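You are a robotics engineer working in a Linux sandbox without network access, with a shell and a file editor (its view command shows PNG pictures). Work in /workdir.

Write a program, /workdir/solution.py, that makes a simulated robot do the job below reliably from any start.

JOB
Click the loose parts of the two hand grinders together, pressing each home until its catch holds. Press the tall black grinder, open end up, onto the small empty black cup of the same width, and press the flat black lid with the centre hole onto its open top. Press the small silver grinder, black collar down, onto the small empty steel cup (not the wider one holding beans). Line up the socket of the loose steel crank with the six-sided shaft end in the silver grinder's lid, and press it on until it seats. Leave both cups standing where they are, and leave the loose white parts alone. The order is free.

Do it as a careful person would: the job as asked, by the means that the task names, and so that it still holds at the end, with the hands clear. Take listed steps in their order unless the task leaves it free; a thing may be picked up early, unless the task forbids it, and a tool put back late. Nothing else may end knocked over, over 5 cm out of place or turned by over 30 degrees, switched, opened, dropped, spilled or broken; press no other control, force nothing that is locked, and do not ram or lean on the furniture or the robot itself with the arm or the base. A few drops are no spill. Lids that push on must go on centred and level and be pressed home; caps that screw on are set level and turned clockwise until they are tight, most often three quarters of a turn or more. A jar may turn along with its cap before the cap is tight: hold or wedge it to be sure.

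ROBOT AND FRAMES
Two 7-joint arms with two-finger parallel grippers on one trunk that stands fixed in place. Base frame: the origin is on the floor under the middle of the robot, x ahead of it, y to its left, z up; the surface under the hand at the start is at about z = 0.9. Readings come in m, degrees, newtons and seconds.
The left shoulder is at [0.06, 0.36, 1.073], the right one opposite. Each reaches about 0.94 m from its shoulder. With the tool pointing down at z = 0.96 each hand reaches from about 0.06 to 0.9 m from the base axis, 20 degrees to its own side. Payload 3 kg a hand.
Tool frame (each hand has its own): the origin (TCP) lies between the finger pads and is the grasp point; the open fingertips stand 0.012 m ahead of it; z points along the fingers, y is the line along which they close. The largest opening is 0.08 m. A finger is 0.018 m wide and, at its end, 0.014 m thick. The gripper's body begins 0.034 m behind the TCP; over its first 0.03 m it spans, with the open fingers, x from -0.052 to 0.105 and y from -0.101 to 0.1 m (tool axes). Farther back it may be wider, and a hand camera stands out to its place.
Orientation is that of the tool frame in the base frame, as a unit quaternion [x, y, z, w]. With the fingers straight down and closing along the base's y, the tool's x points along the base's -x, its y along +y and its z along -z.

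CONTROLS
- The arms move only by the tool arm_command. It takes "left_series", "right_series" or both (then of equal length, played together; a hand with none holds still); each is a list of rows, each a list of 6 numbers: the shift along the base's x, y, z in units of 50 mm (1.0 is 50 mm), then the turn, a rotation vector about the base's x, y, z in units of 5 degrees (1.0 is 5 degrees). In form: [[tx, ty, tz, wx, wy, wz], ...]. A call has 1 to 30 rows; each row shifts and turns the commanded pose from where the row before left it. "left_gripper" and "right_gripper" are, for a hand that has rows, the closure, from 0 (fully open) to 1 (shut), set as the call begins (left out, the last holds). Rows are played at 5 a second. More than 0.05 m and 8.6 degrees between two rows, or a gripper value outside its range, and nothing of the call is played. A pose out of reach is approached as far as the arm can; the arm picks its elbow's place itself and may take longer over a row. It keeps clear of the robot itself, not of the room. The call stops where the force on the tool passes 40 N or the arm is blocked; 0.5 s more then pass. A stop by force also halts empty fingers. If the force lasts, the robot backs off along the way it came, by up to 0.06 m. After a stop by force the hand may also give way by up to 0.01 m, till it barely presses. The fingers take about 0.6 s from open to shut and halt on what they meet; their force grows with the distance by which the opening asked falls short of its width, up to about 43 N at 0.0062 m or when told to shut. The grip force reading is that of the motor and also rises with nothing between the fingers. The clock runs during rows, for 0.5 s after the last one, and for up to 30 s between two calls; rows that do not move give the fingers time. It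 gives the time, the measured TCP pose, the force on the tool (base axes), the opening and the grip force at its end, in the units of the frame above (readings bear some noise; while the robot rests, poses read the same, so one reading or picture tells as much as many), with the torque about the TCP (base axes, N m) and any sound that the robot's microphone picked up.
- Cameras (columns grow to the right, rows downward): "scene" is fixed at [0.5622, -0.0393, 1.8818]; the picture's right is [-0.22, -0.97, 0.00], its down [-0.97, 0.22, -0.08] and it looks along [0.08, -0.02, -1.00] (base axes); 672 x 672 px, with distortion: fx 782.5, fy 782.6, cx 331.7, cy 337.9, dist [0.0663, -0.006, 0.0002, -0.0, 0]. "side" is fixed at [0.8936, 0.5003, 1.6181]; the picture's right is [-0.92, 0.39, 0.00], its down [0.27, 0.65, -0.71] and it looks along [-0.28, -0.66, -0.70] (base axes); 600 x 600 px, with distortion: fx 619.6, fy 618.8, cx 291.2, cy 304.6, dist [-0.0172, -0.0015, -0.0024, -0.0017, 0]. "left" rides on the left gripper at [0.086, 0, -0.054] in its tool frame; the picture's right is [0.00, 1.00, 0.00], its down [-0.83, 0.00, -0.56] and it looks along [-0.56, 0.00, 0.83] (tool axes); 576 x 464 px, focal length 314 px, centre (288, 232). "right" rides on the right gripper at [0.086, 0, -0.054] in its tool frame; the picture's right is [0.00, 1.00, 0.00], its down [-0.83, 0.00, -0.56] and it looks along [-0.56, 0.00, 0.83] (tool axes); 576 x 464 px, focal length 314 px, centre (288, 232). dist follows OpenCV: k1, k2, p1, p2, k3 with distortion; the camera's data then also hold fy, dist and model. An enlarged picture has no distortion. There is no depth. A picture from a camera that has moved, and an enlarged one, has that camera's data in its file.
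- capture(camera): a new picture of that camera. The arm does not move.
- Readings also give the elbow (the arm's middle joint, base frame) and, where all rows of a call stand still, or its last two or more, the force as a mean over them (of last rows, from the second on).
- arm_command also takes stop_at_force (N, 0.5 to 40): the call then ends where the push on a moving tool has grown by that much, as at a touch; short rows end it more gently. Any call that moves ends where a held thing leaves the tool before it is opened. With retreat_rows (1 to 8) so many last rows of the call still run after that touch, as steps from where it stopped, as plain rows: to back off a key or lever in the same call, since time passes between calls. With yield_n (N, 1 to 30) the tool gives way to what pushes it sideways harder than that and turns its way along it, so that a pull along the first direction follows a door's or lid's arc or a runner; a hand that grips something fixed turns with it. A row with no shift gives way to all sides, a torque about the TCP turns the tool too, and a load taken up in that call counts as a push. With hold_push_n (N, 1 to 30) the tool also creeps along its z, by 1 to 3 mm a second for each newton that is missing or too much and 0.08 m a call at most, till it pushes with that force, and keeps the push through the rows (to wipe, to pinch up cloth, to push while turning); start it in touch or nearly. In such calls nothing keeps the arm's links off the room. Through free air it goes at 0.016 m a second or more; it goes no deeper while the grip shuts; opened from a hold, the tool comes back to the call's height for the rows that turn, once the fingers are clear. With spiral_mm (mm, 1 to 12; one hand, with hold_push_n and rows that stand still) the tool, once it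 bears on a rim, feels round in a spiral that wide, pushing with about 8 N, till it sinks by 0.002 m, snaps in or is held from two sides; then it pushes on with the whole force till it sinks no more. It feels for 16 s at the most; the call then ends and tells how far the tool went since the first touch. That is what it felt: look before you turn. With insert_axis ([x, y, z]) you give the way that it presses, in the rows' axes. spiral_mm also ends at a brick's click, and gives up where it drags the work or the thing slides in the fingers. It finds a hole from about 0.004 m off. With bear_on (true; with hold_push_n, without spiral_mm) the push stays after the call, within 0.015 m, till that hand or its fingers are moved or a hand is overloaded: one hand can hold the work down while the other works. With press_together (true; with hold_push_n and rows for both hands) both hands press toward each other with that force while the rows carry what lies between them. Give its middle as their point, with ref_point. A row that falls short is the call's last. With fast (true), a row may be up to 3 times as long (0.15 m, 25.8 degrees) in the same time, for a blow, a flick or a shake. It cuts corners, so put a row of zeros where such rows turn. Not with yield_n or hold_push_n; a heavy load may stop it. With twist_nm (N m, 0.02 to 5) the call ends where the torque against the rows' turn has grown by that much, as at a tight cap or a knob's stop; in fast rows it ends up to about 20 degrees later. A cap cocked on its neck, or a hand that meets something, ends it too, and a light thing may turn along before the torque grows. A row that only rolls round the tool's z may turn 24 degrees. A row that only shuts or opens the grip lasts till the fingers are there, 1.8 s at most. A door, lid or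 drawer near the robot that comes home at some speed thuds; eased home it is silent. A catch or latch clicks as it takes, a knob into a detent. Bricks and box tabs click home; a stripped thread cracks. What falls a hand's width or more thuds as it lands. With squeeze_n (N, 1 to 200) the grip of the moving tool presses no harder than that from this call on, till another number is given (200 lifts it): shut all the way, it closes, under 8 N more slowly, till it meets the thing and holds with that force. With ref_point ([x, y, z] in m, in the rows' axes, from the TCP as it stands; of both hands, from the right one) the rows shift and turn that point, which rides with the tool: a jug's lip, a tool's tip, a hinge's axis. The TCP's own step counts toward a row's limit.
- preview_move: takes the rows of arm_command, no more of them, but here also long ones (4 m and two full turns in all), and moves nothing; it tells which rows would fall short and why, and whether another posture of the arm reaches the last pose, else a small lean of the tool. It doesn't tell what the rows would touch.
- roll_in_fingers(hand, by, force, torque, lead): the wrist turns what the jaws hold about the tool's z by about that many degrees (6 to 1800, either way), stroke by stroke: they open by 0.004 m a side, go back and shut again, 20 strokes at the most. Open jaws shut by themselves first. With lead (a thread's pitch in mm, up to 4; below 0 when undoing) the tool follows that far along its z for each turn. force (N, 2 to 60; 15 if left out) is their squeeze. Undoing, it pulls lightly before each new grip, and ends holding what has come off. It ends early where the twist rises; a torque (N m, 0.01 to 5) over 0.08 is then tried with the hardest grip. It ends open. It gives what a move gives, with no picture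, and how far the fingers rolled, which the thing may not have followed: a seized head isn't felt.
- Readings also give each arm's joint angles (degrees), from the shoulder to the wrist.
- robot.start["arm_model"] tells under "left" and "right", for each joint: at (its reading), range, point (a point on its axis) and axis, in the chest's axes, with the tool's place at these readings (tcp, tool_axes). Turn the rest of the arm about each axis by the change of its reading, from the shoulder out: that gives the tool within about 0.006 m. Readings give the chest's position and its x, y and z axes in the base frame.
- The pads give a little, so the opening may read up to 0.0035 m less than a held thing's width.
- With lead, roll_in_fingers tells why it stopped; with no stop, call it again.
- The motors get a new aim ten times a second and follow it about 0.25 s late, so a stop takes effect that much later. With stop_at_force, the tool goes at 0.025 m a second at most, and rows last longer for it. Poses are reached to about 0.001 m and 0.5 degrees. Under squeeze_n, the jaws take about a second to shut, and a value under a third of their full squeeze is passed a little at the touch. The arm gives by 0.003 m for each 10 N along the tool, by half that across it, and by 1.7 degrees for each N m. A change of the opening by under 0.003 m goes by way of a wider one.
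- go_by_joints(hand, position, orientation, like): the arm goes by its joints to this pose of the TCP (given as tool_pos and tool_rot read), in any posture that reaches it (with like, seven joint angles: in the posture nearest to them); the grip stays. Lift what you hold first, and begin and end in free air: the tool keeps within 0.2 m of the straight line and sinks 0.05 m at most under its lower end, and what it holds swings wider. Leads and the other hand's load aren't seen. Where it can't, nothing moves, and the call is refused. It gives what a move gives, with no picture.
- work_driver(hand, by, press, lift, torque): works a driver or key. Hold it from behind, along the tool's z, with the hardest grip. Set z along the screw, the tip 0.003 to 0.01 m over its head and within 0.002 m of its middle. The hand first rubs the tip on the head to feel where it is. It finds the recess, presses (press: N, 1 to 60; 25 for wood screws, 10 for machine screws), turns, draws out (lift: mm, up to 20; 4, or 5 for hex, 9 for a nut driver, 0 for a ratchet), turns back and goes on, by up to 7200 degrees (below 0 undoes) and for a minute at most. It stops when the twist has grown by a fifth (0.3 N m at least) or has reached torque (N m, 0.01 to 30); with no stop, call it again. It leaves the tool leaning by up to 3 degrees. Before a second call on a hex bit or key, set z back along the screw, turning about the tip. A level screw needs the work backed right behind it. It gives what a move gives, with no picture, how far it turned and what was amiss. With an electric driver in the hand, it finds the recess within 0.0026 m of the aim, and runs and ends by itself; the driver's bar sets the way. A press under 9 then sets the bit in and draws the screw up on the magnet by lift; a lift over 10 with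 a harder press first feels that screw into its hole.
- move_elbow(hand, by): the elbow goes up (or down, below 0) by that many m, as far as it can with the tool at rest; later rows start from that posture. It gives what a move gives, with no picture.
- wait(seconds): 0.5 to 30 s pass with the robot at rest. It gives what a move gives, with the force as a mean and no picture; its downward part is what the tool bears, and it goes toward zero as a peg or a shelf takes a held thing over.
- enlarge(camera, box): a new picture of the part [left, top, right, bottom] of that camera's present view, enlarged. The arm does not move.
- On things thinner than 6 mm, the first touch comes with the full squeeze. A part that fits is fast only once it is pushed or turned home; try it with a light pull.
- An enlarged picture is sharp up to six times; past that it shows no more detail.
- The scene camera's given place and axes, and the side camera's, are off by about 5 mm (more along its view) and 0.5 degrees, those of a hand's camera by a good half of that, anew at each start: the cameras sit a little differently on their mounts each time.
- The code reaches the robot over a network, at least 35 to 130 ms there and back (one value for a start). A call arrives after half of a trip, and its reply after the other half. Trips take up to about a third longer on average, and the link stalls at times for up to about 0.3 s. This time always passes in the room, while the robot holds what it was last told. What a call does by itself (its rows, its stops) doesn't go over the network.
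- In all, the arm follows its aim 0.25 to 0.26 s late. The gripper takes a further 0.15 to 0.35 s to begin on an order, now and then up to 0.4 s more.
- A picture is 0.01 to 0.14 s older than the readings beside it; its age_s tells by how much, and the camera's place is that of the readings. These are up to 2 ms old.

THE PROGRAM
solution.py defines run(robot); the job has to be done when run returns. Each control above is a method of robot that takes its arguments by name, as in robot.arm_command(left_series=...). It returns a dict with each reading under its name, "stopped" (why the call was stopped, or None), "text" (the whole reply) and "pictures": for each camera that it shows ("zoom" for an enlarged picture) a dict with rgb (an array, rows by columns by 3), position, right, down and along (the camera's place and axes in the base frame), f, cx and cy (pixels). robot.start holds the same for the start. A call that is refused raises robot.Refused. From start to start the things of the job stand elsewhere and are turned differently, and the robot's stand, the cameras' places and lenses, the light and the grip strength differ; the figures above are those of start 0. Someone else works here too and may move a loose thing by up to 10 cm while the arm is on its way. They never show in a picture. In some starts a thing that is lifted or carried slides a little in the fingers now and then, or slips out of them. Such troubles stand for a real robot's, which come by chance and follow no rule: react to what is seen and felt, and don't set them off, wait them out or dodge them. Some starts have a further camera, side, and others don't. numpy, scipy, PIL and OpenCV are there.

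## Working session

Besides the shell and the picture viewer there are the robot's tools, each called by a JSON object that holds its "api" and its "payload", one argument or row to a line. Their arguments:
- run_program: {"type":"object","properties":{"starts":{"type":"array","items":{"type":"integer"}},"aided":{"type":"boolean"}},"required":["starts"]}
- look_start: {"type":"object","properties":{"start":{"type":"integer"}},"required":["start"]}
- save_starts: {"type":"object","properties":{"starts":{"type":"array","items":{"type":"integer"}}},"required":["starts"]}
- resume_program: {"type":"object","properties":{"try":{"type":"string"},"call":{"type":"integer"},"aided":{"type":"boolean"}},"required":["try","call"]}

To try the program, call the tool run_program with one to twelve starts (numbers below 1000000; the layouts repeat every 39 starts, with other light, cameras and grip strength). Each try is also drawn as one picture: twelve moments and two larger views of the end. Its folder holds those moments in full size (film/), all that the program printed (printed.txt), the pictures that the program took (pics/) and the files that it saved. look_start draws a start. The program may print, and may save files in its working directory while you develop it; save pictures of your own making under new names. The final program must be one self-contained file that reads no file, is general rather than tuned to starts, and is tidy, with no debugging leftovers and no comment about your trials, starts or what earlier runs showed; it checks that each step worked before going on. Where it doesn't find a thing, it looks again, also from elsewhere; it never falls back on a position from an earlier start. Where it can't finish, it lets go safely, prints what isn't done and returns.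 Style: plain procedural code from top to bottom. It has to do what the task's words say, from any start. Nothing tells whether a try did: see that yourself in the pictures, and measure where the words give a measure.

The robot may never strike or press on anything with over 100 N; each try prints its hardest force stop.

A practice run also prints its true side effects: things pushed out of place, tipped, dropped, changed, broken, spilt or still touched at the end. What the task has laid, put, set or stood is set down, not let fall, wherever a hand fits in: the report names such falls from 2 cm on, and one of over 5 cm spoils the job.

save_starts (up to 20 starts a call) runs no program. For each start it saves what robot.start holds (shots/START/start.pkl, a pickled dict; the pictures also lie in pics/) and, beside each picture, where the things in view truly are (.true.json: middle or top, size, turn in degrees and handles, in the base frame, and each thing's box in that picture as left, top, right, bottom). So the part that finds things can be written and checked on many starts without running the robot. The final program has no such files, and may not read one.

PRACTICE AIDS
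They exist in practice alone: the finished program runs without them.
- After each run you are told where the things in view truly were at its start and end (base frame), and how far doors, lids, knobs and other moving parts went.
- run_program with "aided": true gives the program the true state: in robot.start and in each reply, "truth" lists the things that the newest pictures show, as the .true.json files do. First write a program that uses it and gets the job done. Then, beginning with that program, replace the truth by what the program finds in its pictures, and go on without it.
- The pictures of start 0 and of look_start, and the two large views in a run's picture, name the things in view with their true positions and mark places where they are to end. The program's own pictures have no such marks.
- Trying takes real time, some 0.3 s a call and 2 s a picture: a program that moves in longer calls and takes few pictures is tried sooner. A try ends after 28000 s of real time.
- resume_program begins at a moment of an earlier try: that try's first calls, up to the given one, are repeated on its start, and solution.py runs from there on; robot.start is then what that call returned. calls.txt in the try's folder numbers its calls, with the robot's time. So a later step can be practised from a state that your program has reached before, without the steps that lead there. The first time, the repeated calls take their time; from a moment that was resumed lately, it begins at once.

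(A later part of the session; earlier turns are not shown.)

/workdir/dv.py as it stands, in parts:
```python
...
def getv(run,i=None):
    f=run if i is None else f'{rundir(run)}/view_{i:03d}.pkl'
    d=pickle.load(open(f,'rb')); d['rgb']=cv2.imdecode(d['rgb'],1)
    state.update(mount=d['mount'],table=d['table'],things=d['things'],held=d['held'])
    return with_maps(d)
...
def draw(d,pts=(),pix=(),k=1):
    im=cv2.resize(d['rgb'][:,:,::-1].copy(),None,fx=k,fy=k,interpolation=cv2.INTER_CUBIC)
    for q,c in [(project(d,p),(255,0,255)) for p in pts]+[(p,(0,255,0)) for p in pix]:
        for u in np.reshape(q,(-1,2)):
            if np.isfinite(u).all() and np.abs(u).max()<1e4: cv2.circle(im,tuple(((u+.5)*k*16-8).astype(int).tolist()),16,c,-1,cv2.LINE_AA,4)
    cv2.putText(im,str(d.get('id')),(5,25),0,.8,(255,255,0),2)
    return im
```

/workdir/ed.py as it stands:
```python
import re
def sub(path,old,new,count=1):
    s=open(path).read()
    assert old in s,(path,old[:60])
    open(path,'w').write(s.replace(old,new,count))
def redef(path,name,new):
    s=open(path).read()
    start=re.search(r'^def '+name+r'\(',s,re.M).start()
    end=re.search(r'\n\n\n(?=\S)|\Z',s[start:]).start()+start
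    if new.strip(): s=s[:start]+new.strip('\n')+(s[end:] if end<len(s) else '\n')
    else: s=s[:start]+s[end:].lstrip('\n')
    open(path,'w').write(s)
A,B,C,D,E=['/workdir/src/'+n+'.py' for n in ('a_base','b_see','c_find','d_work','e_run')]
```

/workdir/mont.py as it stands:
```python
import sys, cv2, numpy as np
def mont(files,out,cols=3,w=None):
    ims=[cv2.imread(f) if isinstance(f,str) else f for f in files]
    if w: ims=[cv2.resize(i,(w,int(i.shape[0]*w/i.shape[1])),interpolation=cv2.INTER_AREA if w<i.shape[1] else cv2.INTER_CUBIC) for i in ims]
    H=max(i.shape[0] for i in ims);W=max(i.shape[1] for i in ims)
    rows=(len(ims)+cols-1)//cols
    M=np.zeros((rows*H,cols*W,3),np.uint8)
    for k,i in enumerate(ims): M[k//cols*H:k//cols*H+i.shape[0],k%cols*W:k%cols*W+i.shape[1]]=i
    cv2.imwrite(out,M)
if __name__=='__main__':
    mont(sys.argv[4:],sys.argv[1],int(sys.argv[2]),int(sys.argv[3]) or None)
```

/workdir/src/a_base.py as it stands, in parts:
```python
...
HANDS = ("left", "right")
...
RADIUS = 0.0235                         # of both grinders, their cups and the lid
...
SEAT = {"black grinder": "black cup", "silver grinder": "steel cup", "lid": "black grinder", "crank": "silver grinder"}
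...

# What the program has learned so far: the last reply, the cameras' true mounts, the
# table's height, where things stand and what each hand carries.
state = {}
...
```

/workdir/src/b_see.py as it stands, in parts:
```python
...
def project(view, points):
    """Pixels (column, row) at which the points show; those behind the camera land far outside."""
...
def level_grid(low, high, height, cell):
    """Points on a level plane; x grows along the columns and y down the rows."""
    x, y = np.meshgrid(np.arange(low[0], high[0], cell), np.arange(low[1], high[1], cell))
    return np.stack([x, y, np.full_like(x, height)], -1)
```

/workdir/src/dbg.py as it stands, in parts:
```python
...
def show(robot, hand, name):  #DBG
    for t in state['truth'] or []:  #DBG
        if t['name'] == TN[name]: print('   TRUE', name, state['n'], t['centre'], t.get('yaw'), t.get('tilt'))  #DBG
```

{"api": "run_program", "payload": {
  "starts": [0,3,5,9],
  "aided": true
}}

```text
start 0: the program ran to its end; ended at 162 s after 78 calls; force stops 0; side effects: grinder tipped; grinder crank tipped; tall grinder tipped; grinder crank was dropped, not set down; tall grinder lid was dropped, not set down; picture: runs/020_start0/film.png
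truly, at the start (base frame, m): tall grinder catch cup middle [0.684, 0.136, 0.926], turned -163.0 degrees; tall coffee grinder middle [0.81, -0.04, 0.973], turned 90.0 degrees; small grinder catch cup middle [0.723, -0.033, 0.926], turned 100.0 degrees; small grinder hex drive middle [0.79, -0.3, 0.998], turned 90.0 degrees; plunger middle [0.699, 0.405, 1.023], turned 110.0 degrees; coffee press middle [0.69, 0.43, 0.986], turned 110.0 degrees; tall grinder lid middle [0.77, 0.23, 0.906], turned 90.0 degrees; small grinder lid middle [0.79, -0.3, 1.0], turned 90.0 degrees; small grinder crank handle middle [0.66, -0.181, 0.902], turned 90.0 degrees; small grinder crank knob middle [0.66, -0.13, 0.923], turned to -0.0 degrees (shut 0.0, open 360.0); small coffee grinder middle [0.79, -0.3, 0.961], turned 90.0 degrees; tall grinder shaft middle [0.81, -0.04, 0.957], turned to -0.0 degrees (shut 0.0, open 360.0); tall grinder ring burr middle [0.81, -0.04, 0.918], turned 90.0 degrees; kitchen scale middle [0.99, 0.31, 0.909], turned 90.0 degrees
truly, at the end (base frame, m): tall grinder catch cup middle [0.684, 0.136, 0.926], turned -163.0 degrees; tall coffee grinder middle [0.783, -0.134, 0.924], turned 171.0 degrees; small grinder catch cup middle [0.723, -0.033, 0.926], turned 100.0 degrees; plunger middle [0.699, 0.405, 1.023], turned 110.0 degrees; coffee press middle [0.69, 0.43, 0.986], turned 110.0 degrees
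truly, parts that move: small grinder crank knob turns from 0 (shut) to 360 (open) degrees: -0 at the start, -14.4 to -0 on the way, -14.4 at the end; tall grinder shaft turns from 0 (shut) to 360 (open) degrees: -0 at the start, -0 to -0 on the way, 0 at the end; small grinder shaft turns from 0 (shut) to 360 (open) degrees: -0 at the start, -0 to -0 on the way, -0 at the end

start 3: the program ran to its end; ended at 162 s after 78 calls; force stops 0; side effects: grinder tipped; tall grinder tipped; picture: runs/020_start3/film.png
truly, at the start (base frame, m): tall grinder catch cup middle [0.786, 0.103, 0.926], turned 44.0 degrees; tall coffee grinder middle [0.76, 0.01, 0.973], turned 90.0 degrees; small grinder catch cup middle [0.694, -0.333, 0.926], turned 87.0 degrees; small grinder hex drive middle [0.74, -0.25, 0.998], turned 90.0 degrees; small grinder lid middle [0.74, -0.25, 1.0], turned 90.0 degrees; plunger middle [0.649, 0.455, 1.023], turned 110.0 degrees; small coffee grinder middle [0.74, -0.25, 0.961], turned 90.0 degrees; small grinder crank handle middle [0.61, -0.131, 0.902], turned 90.0 degrees; small grinder crank knob middle [0.61, -0.08, 0.923], turned to -0.0 degrees (shut 0.0, open 360.0); tall grinder lid middle [0.72, 0.28, 0.906], turned 90.0 degrees; tall grinder shaft middle [0.76, 0.01, 0.957], turned to -0.0 degrees (shut 0.0, open 360.0); coffee press middle [0.64, 0.48, 0.986], turned 110.0 degrees; tall grinder ring burr middle [0.76, 0.01, 0.918], turned 90.0 degrees; tall grinder cone burr middle [0.76, 0.01, 0.918], turned 90.0 degrees; glass succulent planter middle [0.64, -0.56, 0.942], turned 90.0 degrees; kitchen scale middle [0.94, 0.36, 0.909], turned 90.0 degrees
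truly, at the end (base frame, m): tall grinder catch cup middle [0.786, 0.103, 0.926], turned 44.0 degrees; tall coffee grinder middle [0.839, 0.055, 0.924], turned 121.0 degrees; small grinder catch cup middle [0.694, -0.333, 0.926], turned 87.0 degrees; plunger middle [0.649, 0.455, 1.023], turned 110.0 degrees; coffee press middle [0.64, 0.48, 0.986], turned 110.0 degrees; small grinder lid middle [0.636, -0.307, 0.924], turned 117.0 degrees; small coffee grinder middle [0.671, -0.289, 0.924], turned 117.0 degrees
truly, parts that move: small grinder crank knob turns from 0 (shut) to 360 (open) degrees: -0 at the start, -0.2 to -0 on the way, -0.2 at the end; tall grinder shaft turns from 0 (shut) to 360 (open) degrees: -0 at the start, -0 to -0 on the way, -0 at the end; small grinder shaft turns from 0 (shut) to 360 (open) degrees: -0 at the start, -0 to -0 on the way, -0 at the end

start 5: the program ran to its end; ended at 164 s after 78 calls; force stops 0; side effects: grinder tipped; tall grinder tipped; grinder crank was dropped, not set down; tall grinder lid was dropped, not set down; picture: runs/020_start5/film.png
truly, at the start (base frame, m): tall grinder catch cup middle [0.805, 0.278, 0.926], turned -154.0 degrees; tall coffee grinder middle [0.76, 0.06, 0.973], turned 90.0 degrees; small grinder catch cup middle [0.81, -0.278, 0.926], turned 0.0 degrees; small grinder lid middle [0.74, -0.2, 1.0], turned 90.0 degrees; small coffee grinder middle [0.74, -0.2, 0.961], turned 90.0 degrees; plunger middle [0.649, 0.505, 1.023], turned 110.0 degrees; glass succulent planter middle [0.64, -0.51, 0.942], turned 90.0 degrees; small grinder crank handle middle [0.61, -0.081, 0.902], turned 90.0 degrees; tall grinder lid middle [0.72, 0.33, 0.906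], turned 90.0 degrees; small grinder crank knob middle [0.61, -0.03, 0.923], turned to -0.0 degrees (shut 0.0, open 360.0); coffee press middle [0.64, 0.53, 0.986], turned 110.0 degrees; tall grinder ring burr middle [0.76, 0.06, 0.918], turned 90.0 degrees; tall grinder cone burr middle [0.76, 0.06, 0.918], turned 90.0 degrees; small grinder click washer middle [0.875, -0.092, 0.902], turned 105.0 degrees
truly, at the end (base frame, m): tall grinder catch cup middle [0.805, 0.278, 0.926], turned -154.0 degrees; tall coffee grinder middle [0.689, -0.006, 0.924], turned 132.0 degrees; small grinder catch cup middle [0.81, -0.278, 0.926], turned 0.0 degrees; plunger middle [0.649, 0.505, 1.023], turned 110.0 degrees; coffee press middle [0.64, 0.53, 0.986], turned 110.0 degrees; glass succulent planter middle [0.64, -0.51, 0.942], turned 90.0 degrees
truly, parts that move: small grinder crank knob turns from 0 (shut) to 360 (open) degrees: -0 at the start, -0 to 0.2 on the way, 0.2 at the end; tall grinder shaft turns from 0 (shut) to 360 (open) degrees: -0 at the start, -0 to -0 on the way, 0 at the end; small grinder shaft turns from 0 (shut) to 360 (open) degrees: 0 at the start, 0 to 0 on the way, 0 at the end

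start 9: the program ran to its end; ended at 161 s after 79 calls; force stops 0; side effects: grinder tipped; tall grinder tipped; tall grinder lid was dropped, not set down; grinder crank was dropped, not set down; picture: runs/020_start9/film.png
truly, at the start (base frame, m): tall grinder catch cup middle [0.735, 0.065, 0.926], turned 114.0 degrees; tall coffee grinder middle [0.76, -0.04, 0.973], turned 90.0 degrees; small grinder catch cup middle [0.684, -0.055, 0.926], turned -141.0 degrees; small grinder hex drive middle [0.74, -0.3, 0.998], turned 90.0 degrees; small grinder lid middle [0.74, -0.3, 1.0], turned 90.0 degrees; small coffee grinder middle [0.74, -0.3, 0.961], turned 90.0 degrees; plunger middle [0.649, 0.405, 1.023], turned 110.0 degrees; small grinder crank handle middle [0.61, -0.181, 0.902], turned 90.0 degrees; small grinder crank knob middle [0.61, -0.13, 0.923], turned to -0.0 degrees (shut 0.0, open 360.0); tall grinder lid middle [0.72, 0.23, 0.906], turned 90.0 degrees; coffee press middle [0.64, 0.43, 0.986], turned 110.0 degrees; glass succulent planter middle [0.64, -0.61, 0.942], turned 90.0 degrees; tall grinder shaft middle [0.76, -0.04, 0.957], turned to -0.0 degrees (shut 0.0, open 360.0); small grinder click washer middle [0.875, -0.192, 0.902], turned 105.0 degrees
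truly, at the end (base frame, m): tall grinder catch cup middle [0.735, 0.065, 0.926], turned 114.0 degrees; tall coffee grinder middle [0.723, -0.188, 0.924], turned 177.0 degrees; small grinder catch cup middle [0.684, -0.055, 0.926], turned -141.0 degrees; plunger middle [0.649, 0.405, 1.023], turned 110.0 degrees; coffee press middle [0.64, 0.43, 0.986], turned 110.0 degrees; small grinder lid middle [0.635, -0.212, 0.924], turned 46.0 degrees; small grinder crank handle middle [0.595, -0.182, 0.902], turned 74.0 degrees; small coffee grinder middle [0.664, -0.239, 0.924], turned 46.0 degrees
truly, parts that move: small grinder crank knob turns from 0 (shut) to 360 (open) degrees: -0 at the start, -0 to 0.9 on the way, 0.9 at the end; tall grinder shaft turns from 0 (shut) to 360 (open) degrees: -0 at the start, -0 to -0 on the way, -0 at the end; small grinder shaft turns from 0 (shut) to 360 (open) degrees: -0 at the start, -0 to -0 on the way, -0 at the end
```

```bash
cd /workdir; grep -h '^Q' runs/020_start*/printed.txt | cut -c1-100; python3 -c "
from dv import *
ims=[]
for s in (0,3,5,9):
    fs=sorted(glob.glob(f'runs/020_start{s}/view_*.pkl')); n=len(fs)
    for i in (n-5,n-1,n):
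        d=getv(f'020_start{s}',i); ims.append(draw(d))
mont(ims,'v/m1.png',3,576)
"
```

```text
Q views 10
Q things {'black cu': [0.684, 0.136, 0.952], 'black gr': [0.81, -0.04, 1.022], 'steel cu': [0.723, -
Q views 20
Q views 10
Q things {'black cu': [0.786, 0.103, 0.952], 'black gr': [0.76, 0.01, 1.022], 'steel cu': [0.694, -0
Q crank slipped by itself
Q views 20
Q views 10
Q things {'black cu': [0.805, 0.278, 0.952], 'black gr': [0.76, 0.06, 1.022], 'steel cu': [0.81, -0.
Q views 20
Q views 10
Q things {'black cu': [0.735, 0.065, 0.952], 'black gr': [0.76, -0.04, 1.022], 'steel cu': [0.684, -
Q views 20
```

View /workdir/v/m1.png

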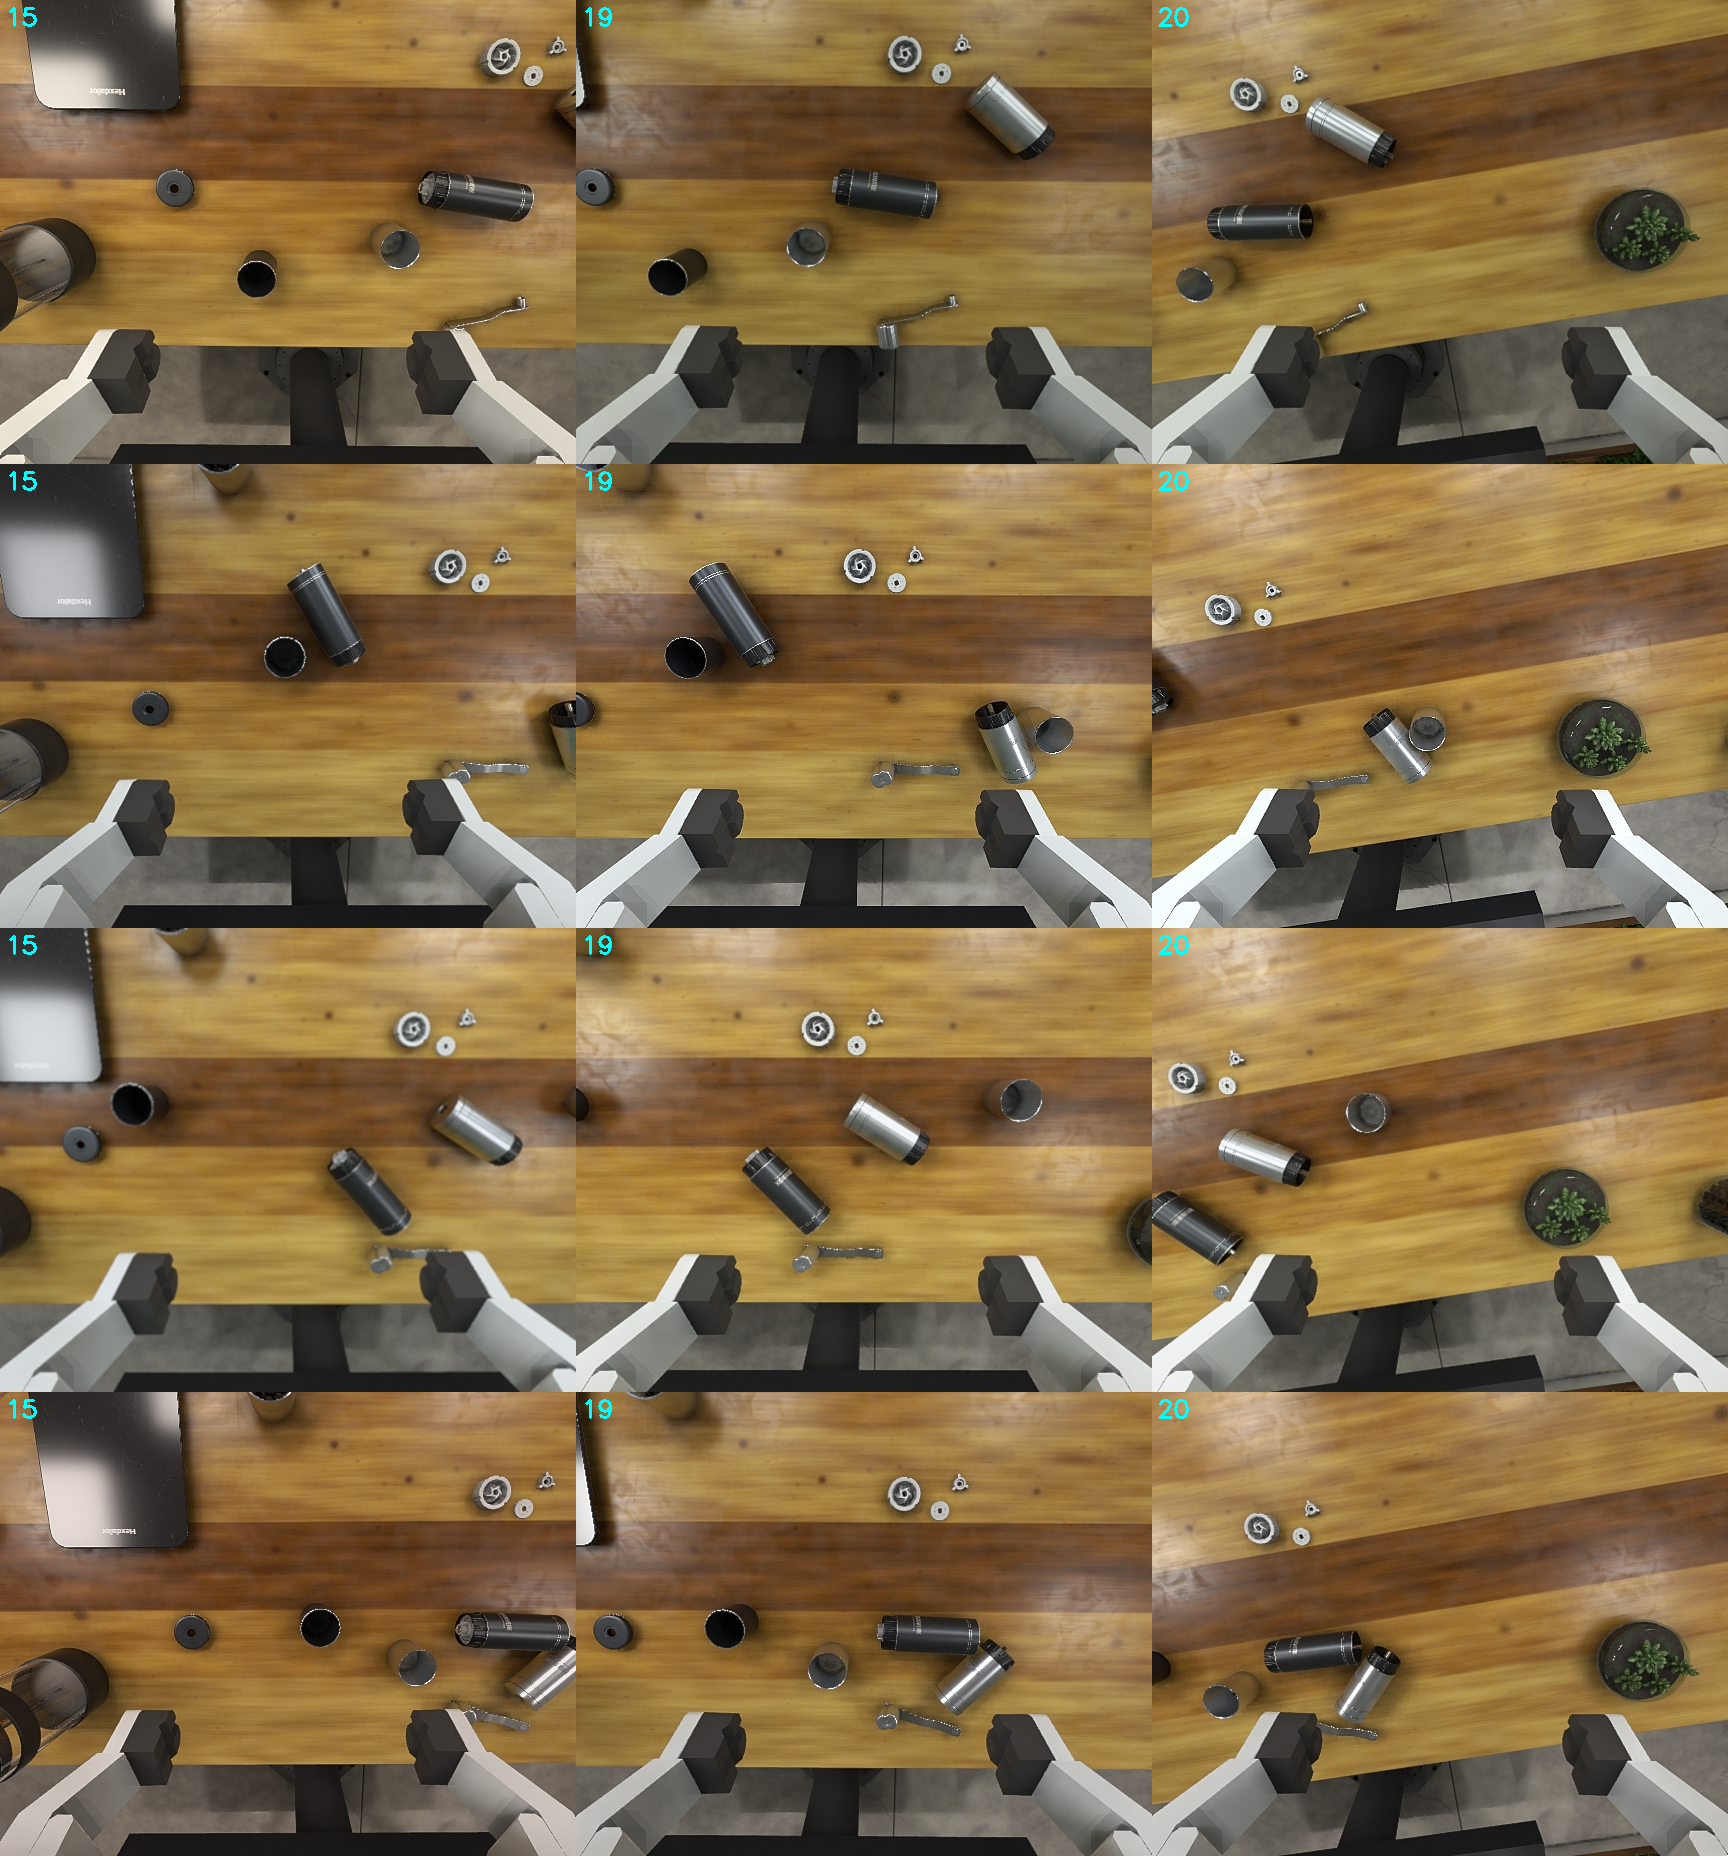

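{"api": "run_program", "payload": {
  "starts": [1,2,4,7,11,12,14,16],
  "aided": true
}}

```text
start 1: the program ran to its end; ended at 162 s after 79 calls; force stops 0; side effects: grinder tipped; grinder crank tipped; tall grinder tipped; grinder crank was dropped, not set down; tall grinder lid was dropped, not set down; picture: runs/021_start1/film.png
truly, at the start (base frame, m): tall grinder catch cup middle [0.67, 0.304, 0.926], turned -69.0 degrees; tall coffee grinder middle [0.81, 0.01, 0.973], turned 90.0 degrees; small grinder catch cup middle [0.698, -0.343, 0.926], turned 19.0 degrees; small grinder hex drive middle [0.79, -0.25, 0.998], turned 90.0 degrees; small grinder lid middle [0.79, -0.25, 1.0], turned 90.0 degrees; small grinder crank handle middle [0.66, -0.131, 0.902], turned 90.0 degrees; small coffee grinder middle [0.79, -0.25, 0.961], turned 90.0 degrees; small grinder crank knob middle [0.66, -0.08, 0.923], turned to -0.0 degrees (shut 0.0, open 360.0); plunger middle [0.699, 0.455, 1.023], turned 110.0 degrees; tall grinder shaft middle [0.81, 0.01, 0.957], turned to -0.0 degrees (shut 0.0, open 360.0); tall grinder lid middle [0.77, 0.28, 0.906], turned 90.0 degrees; tall grinder ring burr middle [0.81, 0.01, 0.918], turned 90.0 degrees; tall grinder cone burr middle [0.81, 0.01, 0.918], turned 90.0 degrees; coffee press middle [0.69, 0.48, 0.986], turned 110.0 degrees; glass succulent planter middle [0.69, -0.56, 0.942], turned 90.0 degrees
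truly, at the end (base frame, m): tall grinder catch cup middle [0.67, 0.304, 0.926], turned -69.0 degrees; tall coffee grinder middle [0.706, 0.069, 0.924], turned 61.0 degrees; small grinder catch cup middle [0.698, -0.343, 0.926], turned 19.0 degrees; plunger middle [0.699, 0.455, 1.023], turned 110.0 degrees; coffee press middle [0.69, 0.48, 0.986], turned 110.0 degrees
truly, parts that move: small grinder crank knob turns from 0 (shut) to 360 (open) degrees: -0 at the start, -11.2 to 0.1 on the way, -11.2 at the end; tall grinder shaft turns from 0 (shut) to 360 (open) degrees: -0 at the start, -0 to -0 on the way, -0 at the end; small grinder shaft turns from 0 (shut) to 360 (open) degrees: -0 at the start, -0 to -0 on the way, -0 at the end

start 2: the program ran to its end; ended at 164 s after 78 calls; force stops 0; side effects: grinder tipped; tall grinder tipped; tall grinder lid was dropped, not set down; grinder crank was dropped, not set down; picture: runs/021_start2/film.png
truly, at the start (base frame, m): tall grinder catch cup middle [0.894, 0.157, 0.926], turned -88.0 degrees; tall coffee grinder middle [0.76, 0.06, 0.973], turned 90.0 degrees; small grinder catch cup middle [0.881, -0.245, 0.926], turned -164.0 degrees; small grinder hex drive middle [0.74, -0.2, 0.998], turned 90.0 degrees; small grinder lid middle [0.74, -0.2, 1.0], turned 90.0 degrees; tall grinder shaft middle [0.76, 0.06, 0.957], turned to -0.0 degrees (shut 0.0, open 360.0); small grinder crank knob middle [0.61, -0.03, 0.923], turned to -0.0 degrees (shut 0.0, open 360.0); small coffee grinder middle [0.74, -0.2, 0.961], turned 90.0 degrees; plunger middle [0.649, 0.505, 1.023], turned 110.0 degrees; small grinder crank handle middle [0.61, -0.081, 0.902], turned 90.0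 degrees; tall grinder lid middle [0.72, 0.33, 0.906], turned 90.0 degrees; glass succulent planter middle [0.64, -0.51, 0.942], turned 90.0 degrees
truly, at the end (base frame, m): tall grinder catch cup middle [0.894, 0.157, 0.926], turned -88.0 degrees; tall coffee grinder middle [0.75, -0.043, 0.924], turned 176.0 degrees; small grinder catch cup middle [0.881, -0.245, 0.926], turned -164.0 degrees; plunger middle [0.649, 0.505, 1.023], turned 110.0 degrees; coffee press middle [0.64, 0.53, 0.986], turned 110.0 degrees; glass succulent planter middle [0.64, -0.51, 0.942], turned 90.0 degrees
truly, parts that move: tall grinder shaft turns from 0 (shut) to 360 (open) degrees: -0 at the start, -0 to -0 on the way, -0 at the end; small grinder crank knob turns from 0 (shut) to 360 (open) degrees: -0 at the start, -0 to 0.3 on the way, 0.3 at the end; kitchen scale tare button slides from 0 (shut) to 2 (open) mm: -0 at the start, -0 to -0 on the way, -0 at the end; small grinder shaft turns from 0 (shut) to 360 (open) degrees: -0 at the start, -0 to -0 on the way, -0 at the end

start 4: the program ran to its end; ended at 163 s after 78 calls; force stops 0; side effects: grinder tipped; tall grinder tipped; picture: runs/021_start4/film.png
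truly, at the start (base frame, m): tall grinder catch cup middle [0.758, 0.186, 0.926], turned 44.0 degrees; tall coffee grinder middle [0.76, 0.01, 0.973], turned 90.0 degrees; small grinder catch cup middle [0.891, -0.283, 0.926], turned -32.0 degrees; small grinder hex drive middle [0.74, -0.25, 0.998], turned 90.0 degrees; small grinder lid middle [0.74, -0.25, 1.0], turned 90.0 degrees; small coffee grinder middle [0.74, -0.25, 0.961], turned 90.0 degrees; small grinder crank knob middle [0.61, -0.08, 0.923], turned to -0.0 degrees (shut 0.0, open 360.0); small grinder crank handle middle [0.61, -0.131, 0.902], turned 90.0 degrees; glass succulent planter middle [0.64, -0.56, 0.942], turned 90.0 degrees; tall grinder shaft middle [0.76, 0.01, 0.957], turned to -0.0 degrees (shut 0.0, open 360.0); plunger middle [0.649, 0.455, 1.023], turned 110.0 degrees; tall grinder ring burr middle [0.76, 0.01, 0.918], turned 90.0 degrees; tall grinder cone burr middle [0.76, 0.01, 0.918], turned 90.0 degrees; tall grinder lid middle [0.72, 0.28, 0.906], turned 90.0 degrees
truly, at the end (base frame, m): tall grinder catch cup middle [0.758, 0.186, 0.926], turned 44.0 degrees; tall coffee grinder middle [0.757, -0.098, 0.924], turned 180.0 degrees; small grinder catch cup middle [0.891, -0.283, 0.926], turned -32.0 degrees; plunger middle [0.649, 0.455, 1.023], turned 110.0 degrees; coffee press middle [0.64, 0.48, 0.986], turned 110.0 degrees
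truly, parts that move: small grinder crank knob turns from 0 (shut) to 360 (open) degrees: -0 at the start, -0 to 0.3 on the way, 0.3 at the end; tall grinder shaft turns from 0 (shut) to 360 (open) degrees: -0 at the start, -0 to -0 on the way, -0 at the end; kitchen scale tare button slides from 0 (shut) to 2 (open) mm: -0 at the start, -0 to -0 on the way, -0 at the end; small grinder shaft turns from 0 (shut) to 360 (open) degrees: 0 at the start, 0 to 0 on the way, 0 at the end

start 7: the program ran to its end; ended at 169 s after 78 calls; force stops 0; side effects: grinder tipped; grinder crank tipped; tall grinder tipped; tall grinder lid was dropped, not set down; grinder crank was dropped, not set down; picture: runs/021_start7/film.png
truly, at the start (base frame, m): tall grinder catch cup middle [0.733, 0.101, 0.926], turned -56.0 degrees; tall coffee grinder middle [0.81, 0.01, 0.973], turned 90.0 degrees; small grinder catch cup middle [0.67, -0.317, 0.926], turned -87.0 degrees; small grinder hex drive middle [0.79, -0.25, 0.998], turned 90.0 degrees; small grinder lid middle [0.79, -0.25, 1.0], turned 90.0 degrees; small grinder crank handle middle [0.66, -0.131, 0.902], turned 90.0 degrees; small grinder crank knob middle [0.66, -0.08, 0.923], turned to -0.0 degrees (shut 0.0, open 360.0); small coffee grinder middle [0.79, -0.25, 0.961], turned 90.0 degrees; tall grinder shaft middle [0.81, 0.01, 0.957], turned to -0.0 degrees (shut 0.0, open 360.0); tall grinder lid middle [0.77, 0.28, 0.906], turned 90.0 degrees; plunger middle [0.699, 0.455, 1.023], turned 110.0 degrees; glass succulent planter middle [0.69, -0.56, 0.942], turned 90.0 degrees
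truly, at the end (base frame, m): tall grinder catch cup middle [0.733, 0.101, 0.926], turned -56.0 degrees; tall coffee grinder middle [0.819, -0.101, 0.924], turned -2.0 degrees; small grinder catch cup middle [0.67, -0.317, 0.926], turned -87.0 degrees; plunger middle [0.699, 0.455, 1.023], turned 110.0 degrees; coffee press middle [0.69, 0.48, 0.986], turned 110.0 degrees
truly, parts that move: small grinder crank knob turns from 0 (shut) to 360 (open) degrees: -0 at the start, -16.2 to -0 on the way, -16.2 at the end; tall grinder shaft turns from 0 (shut) to 360 (open) degrees: -0 at the start, -0 to -0 on the way, -0 at the end; small grinder shaft turns from 0 (shut) to 360 (open) degrees: -0 at the start, -0 to -0 on the way, -0 at the end

start 11: the program ran to its end; ended at 160 s after 78 calls; force stops 0; side effects: grinder tipped; grinder crank tipped; tall grinder tipped; grinder crank was dropped, not set down; tall grinder lid was dropped, not set down; picture: runs/021_start11/film.png
truly, at the start (base frame, m): tall grinder catch cup middle [0.884, 0.183, 0.926], turned -16.0 degrees; tall coffee grinder middle [0.76, -0.04, 0.973], turned 90.0 degrees; small grinder catch cup middle [0.615, -0.284, 0.926], turned -78.0 degrees; small grinder lid middle [0.74, -0.3, 1.0], turned 90.0 degrees; small coffee grinder middle [0.74, -0.3, 0.961], turned 90.0 degrees; plunger middle [0.649, 0.405, 1.023], turned 110.0 degrees; small grinder crank handle middle [0.61, -0.181, 0.902], turned 90.0 degrees; small grinder crank knob middle [0.61, -0.13, 0.923], turned to -0.0 degrees (shut 0.0, open 360.0); glass succulent planter middle [0.64, -0.61, 0.942], turned 90.0 degrees; coffee press middle [0.64, 0.43, 0.986], turned 110.0 degrees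; tall grinder lid middle [0.72, 0.23, 0.906], turned 90.0 degrees
truly, at the end (base frame, m): tall grinder catch cup middle [0.884, 0.183, 0.926], turned -16.0 degrees; tall coffee grinder middle [0.659, 0.01, 0.924], turned 69.0 degrees; small grinder catch cup middle [0.615, -0.284, 0.926], turned -78.0 degrees; plunger middle [0.649, 0.405, 1.023], turned 110.0 degrees; coffee press middle [0.64, 0.43, 0.986], turned 110.0 degrees; small grinder crank handle middle [0.586, -0.209, 0.909], turned 92.0 degrees; small grinder crank knob middle [0.554, -0.164, 0.911], turned to -14.0 degrees (shut 0.0, open 360.0)
truly, parts that move: small grinder crank knob turns from 0 (shut) to 360 (open) degrees: -0 at the start, -14 to 0.1 on the way, -14 at the end; tall grinder shaft turns from 0 (shut) to 360 (open) degrees: -0 at the start, -0 to -0 on the way, -0 at the end; kitchen scale tare button slides from 0 (shut) to 2 (open) mm: -0 at the start, -0 to -0 on the way, -0 at the end; small grinder shaft turns from 0 (shut) to 360 (open) degrees: 0 at the start, 0 to 0 on the way, 0 at the end

start 12: the program ran to its end; ended at 164 s after 78 calls; force stops 0; side effects: grinder tipped; grinder crank tipped; tall grinder tipped; tall grinder lid was dropped, not set down; grinder crank was dropped, not set down; picture: runs/021_start12/film.png
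truly, at the start (base frame, m): tall grinder catch cup middle [0.654, 0.177, 0.926], turned -7.0 degrees; tall coffee grinder middle [0.71, 0.01, 0.973], turned 90.0 degrees; small grinder catch cup middle [0.795, -0.253, 0.926], turned 58.0 degrees; small grinder hex drive middle [0.69, -0.25, 0.998], turned 90.0 degrees; small grinder lid middle [0.69, -0.25, 1.0], turned 90.0 degrees; small grinder crank handle middle [0.56, -0.131, 0.902], turned 90.0 degrees; small coffee grinder middle [0.69, -0.25, 0.961], turned 90.0 degrees; small grinder crank knob middle [0.56, -0.08, 0.923], turned to -0.0 degrees (shut 0.0, open 360.0); tall grinder lid middle [0.67, 0.28, 0.906], turned 90.0 degrees; tall grinder shaft middle [0.71, 0.01, 0.957], turned to -0.0 degrees (shut 0.0, open 360.0); plunger middle [0.599, 0.455, 1.023], turned 110.0 degrees; coffee press middle [0.59, 0.48, 0.986], turned 110.0 degrees; glass succulent planter middle [0.59, -0.56, 0.942], turned 90.0 degrees; small grinder click washer middle [0.826, -0.141, 0.902], turned 105.0 degrees; steel dosing cup middle [0.95, 0.17, 0.93], turned 90.0 degrees; kitchen scale middle [0.89, 0.36, 0.909], turned 90.0 degrees
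truly, at the end (base frame, m): tall grinder catch cup middle [0.654, 0.177, 0.926], turned -7.0 degrees; tall coffee grinder middle [0.605, 0.071, 0.924], turned 64.0 degrees; small grinder catch cup middle [0.795, -0.253, 0.926], turned 58.0 degrees; plunger middle [0.599, 0.455, 1.023], turned 110.0 degrees; coffee press middle [0.59, 0.48, 0.986], turned 110.0 degrees; small grinder crank handle middle [0.532, -0.153, 0.909], turned 94.0 degrees; glass succulent planter middle [0.59, -0.56, 0.942], turned 90.0 degrees; small grinder crank knob middle [0.498, -0.108, 0.911], turned to -12.9 degrees (shut 0.0, open 360.0)
truly, parts that move: small grinder crank knob turns from 0 (shut) to 360 (open) degrees: -0 at the start, -12.9 to -0 on the way, -12.9 at the end; tall grinder shaft turns from 0 (shut) to 360 (open) degrees: -0 at the start, -0 to -0 on the way, -0 at the end; kitchen scale tare button slides from 0 (shut) to 2 (open) mm: -0 at the start, -0 to -0 on the way, -0 at the end; small grinder shaft turns from 0 (shut) to 360 (open) degrees: 0 at the start, 0 to 0 on the way, 0 at the end

start 14: the program ran to its end; ended at 158 s after 78 calls; force stops 0; side effects: grinder tipped; grinder crank tipped; tall grinder tipped; picture: runs/021_start14/film.png
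truly, at the start (base frame, m): tall grinder catch cup middle [0.585, -0.051, 0.926], turned -86.0 degrees; tall coffee grinder middle [0.71, -0.04, 0.973], turned 90.0 degrees; small grinder catch cup middle [0.915, -0.173, 0.926], turned 168.0 degrees; small grinder hex drive middle [0.69, -0.3, 0.998], turned 90.0 degrees; small grinder lid middle [0.69, -0.3, 1.0], turned 90.0 degrees; small coffee grinder middle [0.69, -0.3, 0.961], turned 90.0 degrees; small grinder crank handle middle [0.56, -0.181, 0.902], turned 90.0 degrees; small grinder crank knob middle [0.56, -0.13, 0.923], turned to -0.0 degrees (shut 0.0, open 360.0); tall grinder shaft middle [0.71, -0.04, 0.957], turned to -0.0 degrees (shut 0.0, open 360.0); plunger middle [0.599, 0.405, 1.023], turned 110.0 degrees; tall grinder lid middle [0.67, 0.23, 0.906], turned 90.0 degrees; glass succulent planter middle [0.59, -0.61, 0.942], turned 90.0 degrees; coffee press middle [0.59, 0.43, 0.986], turned 110.0 degrees
truly, at the end (base frame, m): tall grinder catch cup middle [0.585, -0.051, 0.926], turned -86.0 degrees; tall coffee grinder middle [0.816, 0.018, 0.924], turned 117.0 degrees; small grinder catch cup middle [0.915, -0.173, 0.926], turned 168.0 degrees; plunger middle [0.599, 0.405, 1.023], turned 110.0 degrees; coffee press middle [0.59, 0.43, 0.986], turned 110.0 degrees; small grinder lid middle [0.576, -0.355, 0.924], turned 117.0 degrees; small coffee grinder middle [0.612, -0.338, 0.924], turned 117.0 degrees; small grinder shaft middle [0.625, -0.331, 0.924], turned to -0.0 degrees (shut 0.0, open 360.0)
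truly, parts that move: small grinder crank knob turns from 0 (shut) to 360 (open) degrees: -0 at the start, -27.8 to 0.2 on the way, -27.8 at the end; tall grinder shaft turns from 0 (shut) to 360 (open) degrees: -0 at the start, -0 to -0 on the way, -0 at the end; kitchen scale tare button slides from 0 (shut) to 2 (open) mm: -0 at the start, -0 to -0 on the way, -0 at the end; small grinder shaft turns from 0 (shut) to 360 (open) degrees: -0 at the start, -0 to -0 on the way, -0 at the end

start 16: the program ran to its end; ended at 165 s after 78 calls; force stops 0; side effects: grinder tipped; grinder crank tipped; tall grinder tipped; tall grinder lid was dropped, not set down; grinder crank was dropped, not set down; picture: runs/021_start16/film.png
truly, at the start (base frame, m): tall grinder catch cup middle [0.675, 0.196, 0.926], turned 167.0 degrees; tall coffee grinder middle [0.76, 0.01, 0.973], turned 90.0 degrees; small grinder catch cup middle [0.649, -0.296, 0.926], turned -132.0 degrees; small grinder hex drive middle [0.74, -0.25, 0.998], turned 90.0 degrees; small grinder lid middle [0.74, -0.25, 1.0], turned 90.0 degrees; small coffee grinder middle [0.74, -0.25, 0.961], turned 90.0 degrees; plunger middle [0.649, 0.455, 1.023], turned 110.0 degrees; tall grinder lid middle [0.72, 0.28, 0.906], turned 90.0 degrees; small grinder crank knob middle [0.61, -0.08, 0.923], turned to -0.0 degrees (shut 0.0, open 360.0); small grinder crank handle middle [0.61, -0.131, 0.902], turned 90.0 degrees; glass succulent planter middle [0.64, -0.56, 0.942], turned 90.0 degrees; tall grinder shaft middle [0.76, 0.01, 0.957], turned to -0.0 degrees (shut 0.0, open 360.0); coffee press middle [0.64, 0.48, 0.986], turned 110.0 degrees; tall grinder ring burr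 middle [0.76, 0.01, 0.918], turned 90.0 degrees; tall grinder cone burr middle [0.76, 0.01, 0.918], turned 90.0 degrees
truly, at the end (base frame, m): tall grinder catch cup middle [0.675, 0.196, 0.926], turned 167.0 degrees; tall coffee grinder middle [0.77, 0.099, 0.924], turned 162.0 degrees; small grinder catch cup middle [0.649, -0.296, 0.926], turned -132.0 degrees; plunger middle [0.649, 0.455, 1.023], turned 110.0 degrees; coffee press middle [0.64, 0.48, 0.986], turned 110.0 degrees
truly, parts that move: small grinder crank knob turns from 0 (shut) to 360 (open) degrees: -0 at the start, -32 to -0 on the way, -32 at the end; tall grinder shaft turns from 0 (shut) to 360 (open) degrees: -0 at the start, -0 to -0 on the way, -0 at the end; small grinder shaft turns from 0 (shut) to 360 (open) degrees: 0 at the start, 0 to 0 on the way, 0 at the end
```

```bash
cd /workdir; cat > src/c_find.py <<'EOF'


# ---------------------------------------------------------------- searching the table

def plan_view(view, image, height, cell):
    """The image laid on a level plane over the table, and the pixels that the plane's cells show."""
    pixels = project(view, level_grid(*AREA, state["table"] + height, cell)).astype(np.float32)
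    return cv2.remap(image, np.clip(pixels, -9, 9999), None, cv2.INTER_LINEAR), pixels


def disc(radius):
    reach = np.arange(-int(radius), int(radius) + 1)
    return (np.hypot(*np.meshgrid(reach, reach)) <= radius).astype(np.uint8)


def slack(view):
    """How far from its true place a thing on the table may show in the view."""
    return 0.011 if view["hand"] is None else 0.0015 if view["hand"] in state["calibrated"] else 0.0045


def with_masks(view):
    """Add to a view where it is not hidden by the fingers, where it shows the table, and what is not wood."""
    rows, columns = view["wood"].shape
    free = np.ones((rows, columns), np.uint8)
    if view["hand"]:
        free[round(0.69 * rows):] = 0
    wood = cv2.morphologyEx((view["wood"] > 0.35) * free, cv2.MORPH_OPEN, disc(2))
    _, labels, stats, _ = cv2.connectedComponentsWithStats(wood)
    wood = wood * (stats[:, cv2.CC_STAT_AREA] > 0.03 * wood.size)[labels]
    table = np.zeros_like(free)
    if wood.any():
        cv2.fillConvexPoly(table, cv2.convexHull(cv2.findNonZero(wood)), 1)
        view["shade"] = view["light"] / np.median(view["light"][wood > 0])
        view["bare"] = (view["wood"] > 0.6 * np.median(view["wood"][wood > 0])).astype(np.float32)
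    view["free"], view["over table"] = free.astype(np.float32), cv2.erode(table, disc(4)).astype(np.float32)
    return view


def ring_map(views, height):
    """Per cell of the plane at that height: how well a round top shows there, and how bright it is."""
    offsets = np.arange(-RADIUS - FINE, RADIUS + 1.5 * FINE, FINE)
    offsets = (offsets - offsets.mean()) + 1j * (offsets - offsets.mean())[:, None]
    ring = np.exp(-((np.abs(offsets) - RADIUS + 0.0005) / FINE) ** 2)
    kernel = -ring / ring.sum() * np.exp(2j * np.angle(offsets))
    inside = disc(0.75 * RADIUS / FINE).astype(np.float32)
    score, shade, count = 0, 0, 0
    for view in views:
        seen, pixels = plan_view(view, np.dstack([view["edges"], view["shade"], view["free"]]), height, FINE)
        field = seen[..., 0] + 1j * seen[..., 1]
        along_y, along_x = np.gradient(pixels[..., 0] + 1j * pixels[..., 1])
        across = np.conj(1j * np.sqrt(field))
        field = -np.abs(field) * np.exp(2j * np.arctan2((across * along_y).real, (across * along_x).real))
        fit = cv2.filter2D(field.real, -1, kernel.real) + cv2.filter2D(field.imag, -1, kernel.imag)
        shows = cv2.filter2D(seen[..., 3], -1, inside / inside.sum()) > 0.95
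        score = score + shows * cv2.dilate(fit, disc(slack(view) / FINE))
        shade = shade + shows * cv2.filter2D(seen[..., 2], -1, inside / inside.sum())
        count = count + shows
    return cv2.GaussianBlur(score / (count + 1), (0, 0), 1), shade / np.maximum(count, 1)
EOF
python3 - <<'EOF'
from ed import *
sub(A,'''# What the program has learned''','''AREA = ([0.4, -0.72], [1.1, 0.72])      # the part of the table that is searched and mapped
FINE = 0.002                            # cell of the maps in which things are sought
COARSE = 0.006                          # cell of the map of everything else on the table

# What the program has learned''')
EOF
cat > ft.py <<'EOF'
from dv import *
import time
RUNS=sorted(glob.glob('runs/02[01]_start*'))
def load(run,phase):
    fs=sorted(glob.glob(run+'/view_*.pkl')); n=len(fs)//2
    vs=[with_masks(getv(f)) for f in fs[phase*n:phase*n+n]]
    state.update(calibrated=set(),table=0.9,mount={h:np.zeros(6) for h in HANDS},things={},held={h:None for h in HANDS},loose=set(SEAT))
    return vs,pickle.load(open(run+'/things0.pkl','rb'))
if __name__=='__main__':
  for run in RUNS:
    vs,T=load(run,0); t=time.time(); out=[]
    for h,names in ((0.013,['lid']),(0.052,['black cup','steel cup']),(0.1058,['silver grinder']),(0.1225,['black grinder'])):
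        S,sh=ring_map(vs,h); G=level_grid(*AREA,0,FINE); o=[]
        for k in range(len(names)+1):
            i=np.unravel_index(S.argmax(),S.shape); p=G[i]
            n=min(T,key=lambda n:np.linalg.norm((T[n]['place']-p)[:2])); e=np.linalg.norm((T[n]['place']-p)[:2])
            o.append(f"{n[:7] if e<0.03 else p[:2].round(2)} {e*1000 if e<0.03 else 0:.0f} {S[i]:.2f}/{sh[i]:.2f}")
            S[np.linalg.norm(G-p,axis=2)<0.04]=0
        out.append(', '.join(o))
    print(run[-7:],' | '.join(out),round(time.time()-t,1))
EOF
python3 ft.py
```

```text
_start0 lid 2 0.48/0.68, [ 0.94 -0.15] 0 0.34/1.16 | black c 2 0.44/0.13, steel c 1 0.40/0.54, lid 17 0.24/0.75 | silver  6 0.46/1.56, black g 9 0.38/0.19 | black g 4 0.40/0.18, silver  4 0.28/1.43 3.7
_start3 lid 2 0.50/0.59, [ 0.89 -0.09] 0 0.33/1.13 | black c 5 0.39/0.12, steel c 4 0.39/0.63, lid 20 0.22/0.72 | silver  6 0.46/1.41, black g 3 0.36/0.19 | black g 4 0.42/0.14, silver  8 0.35/1.42 3.5
_start5 lid 2 0.53/0.59, [ 0.89 -0.05] 0 0.34/1.18 | black c 1 0.43/0.13, steel c 2 0.39/0.51, [1.   0.21] 0 0.24/0.30 | silver  2 0.45/1.00, black g 2 0.29/0.23 | black g 0 0.45/0.14, silver  7 0.36/1.03 3.5
_start9 lid 3 0.49/0.69, [ 0.89 -0.14] 0 0.35/1.15 | black c 3 0.44/0.08, steel c 4 0.41/0.47, [0.86 0.53] 0 0.21/2.26 | silver  2 0.47/1.48, black g 2 0.42/0.16 | black g 3 0.41/0.10, silver  16 0.29/1.40 3.5
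_start1 lid 2 0.52/0.67, [ 0.94 -0.1 ] 0 0.28/1.27 | black c 4 0.47/0.08, steel c 2 0.38/0.56, lid 17 0.28/0.70 | silver  4 0.36/1.07, black g 4 0.29/0.56 | black g 3 0.34/0.54, silver  4 0.29/1.07 3.6
start11 lid 4 0.48/0.65, [ 0.89 -0.14] 0 0.32/1.16 | steel c 4 0.45/0.63, black c 5 0.40/0.14, [0.86 0.54] 0 0.28/1.90 | black g 4 0.49/0.14, silver  3 0.46/1.23 | black g 4 0.44/0.13, silver  11 0.34/1.23 3.5
start12 lid 2 0.52/0.65, [ 0.84 -0.09] 0 0.33/1.13 | black c 1 0.49/0.09, steel c 1 0.38/0.54, [0.95 0.17] 0 0.25/0.27 | silver  2 0.53/1.38, black g 11 0.29/0.26 | black g 2 0.46/0.15, silver  6 0.38/1.30 3.5
start14 lid 2 0.49/0.67, [ 0.84 -0.15] 0 0.33/1.19 | black c 1 0.45/0.11, steel c 3 0.40/0.58, [0.95 0.12] 0 0.26/0.29 | silver  2 0.47/1.46, black g 6 0.31/0.18 | black g 0 0.43/0.14, silver  26 0.27/1.37 3.5
start16 lid 2 0.47/0.68, [ 0.89 -0.09] 0 0.33/1.16 | black c 2 0.47/0.11, steel c 2 0.42/0.51, [0.86 0.58] 0 0.23/2.26 | silver  3 0.47/1.34, black g 7 0.37/0.19 | black g 4 0.43/0.11, silver  4 0.27/1.21 3.5
_start2 lid 2 0.50/0.63, [ 0.89 -0.05] 0 0.32/1.16 | black c 4 0.45/0.08, steel c 5 0.40/0.50, [1.01 0.22] 0 0.23/0.30 | silver  4 0.47/1.19, black g 2 0.35/0.19 | black g 2 0.43/0.11, silver  8 0.27/1.10 3.6
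_start4 lid 2 0.49/0.61, [ 0.89 -0.1 ] 0 0.34/1.19 | black c 0 0.45/0.12, steel c 1 0.42/0.56, [1.   0.17] 0 0.26/0.25 | silver  4 0.45/1.27, black g 7 0.38/0.17 | black g 2 0.44/0.16, silver  8 0.27/1.26 3.6
_start7 lid 0 0.52/0.70, [ 0.94 -0.1 ] 0 0.33/1.10 | black c 1 0.47/0.11, steel c 3 0.46/0.55, lid 16 0.25/0.83 | silver  0 0.47/1.27, black g 2 0.38/0.20 | black g 0 0.42/0.14, silver  6 0.34/1.29 3.6
```

```bash
cd /workdir; cat >> src/c_find.py <<'EOF'


def height_map(views):
    """How high things stand on each cell of the table; bare wood seen through a spot shows it to be free."""
    layers = np.array([np.dstack([cv2.erode(view["bare"], disc(1 + 500 * slack(view))), view["over table"]])
                       for view in views], object)
    heights, below = 0, False
    for height in np.arange(0.004, TALLEST, COARSE):
        seen = [plan_view(view, layer, height, COARSE)[0] for view, layer in zip(views, layers)]
        bare, count = np.sum([one[..., 0] * one[..., 1] for one in seen], 0), np.sum(seen, 0)[..., 1]
        below = (bare < 0.25 * count + 0.1) & ((count > 2.5) | below)
        heights = np.where(below, height + COARSE / 2, heights)
    return heights
EOF
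python3 - <<'EOF'
from ed import *
sub(A,'''FINE = 0.002 ''','''TALLEST = 0.26                          # the hands start higher over the table than this
FINE = 0.002 ''')
sub(C,'''    layers = np.array([np.dstack([cv2.erode(view["bare"], disc(1 + 500 * slack(view))), view["over table"]])
                       for view in views], object)''','''    layers = [np.dstack([cv2.erode(view["bare"], disc(1 + 500 * slack(view))), view["over table"]]) for view in views]''')
EOF
cat > ft2.py <<'EOF'
from ft import *
ims=[]
for run,ph in ((RUNS[0],0),(RUNS[2],0),(RUNS[5],0),(RUNS[7],0),(RUNS[0],1),(RUNS[5],1)):
    vs,T=load(run,ph); t=time.time()
    H=height_map(vs); print(time.time()-t,H.max())
    im=cv2.applyColorMap((H/0.27*255).astype(np.uint8),cv2.COLORMAP_TURBO); im[H==0]=255
    ims.append(cv2.resize(im[::-1],None,fx=2.5,fy=2.5,interpolation=cv2.INTER_NEAREST))
mont(ims,'v/m1.png',6)
EOF
python3 ft2.py
```

```text
1.0087957382202148 0.259
1.0013742446899414 0.259
1.0039145946502686 0.259
0.980339527130127 0.259
1.014390230178833 0.259
1.0085787773132324 0.259
```

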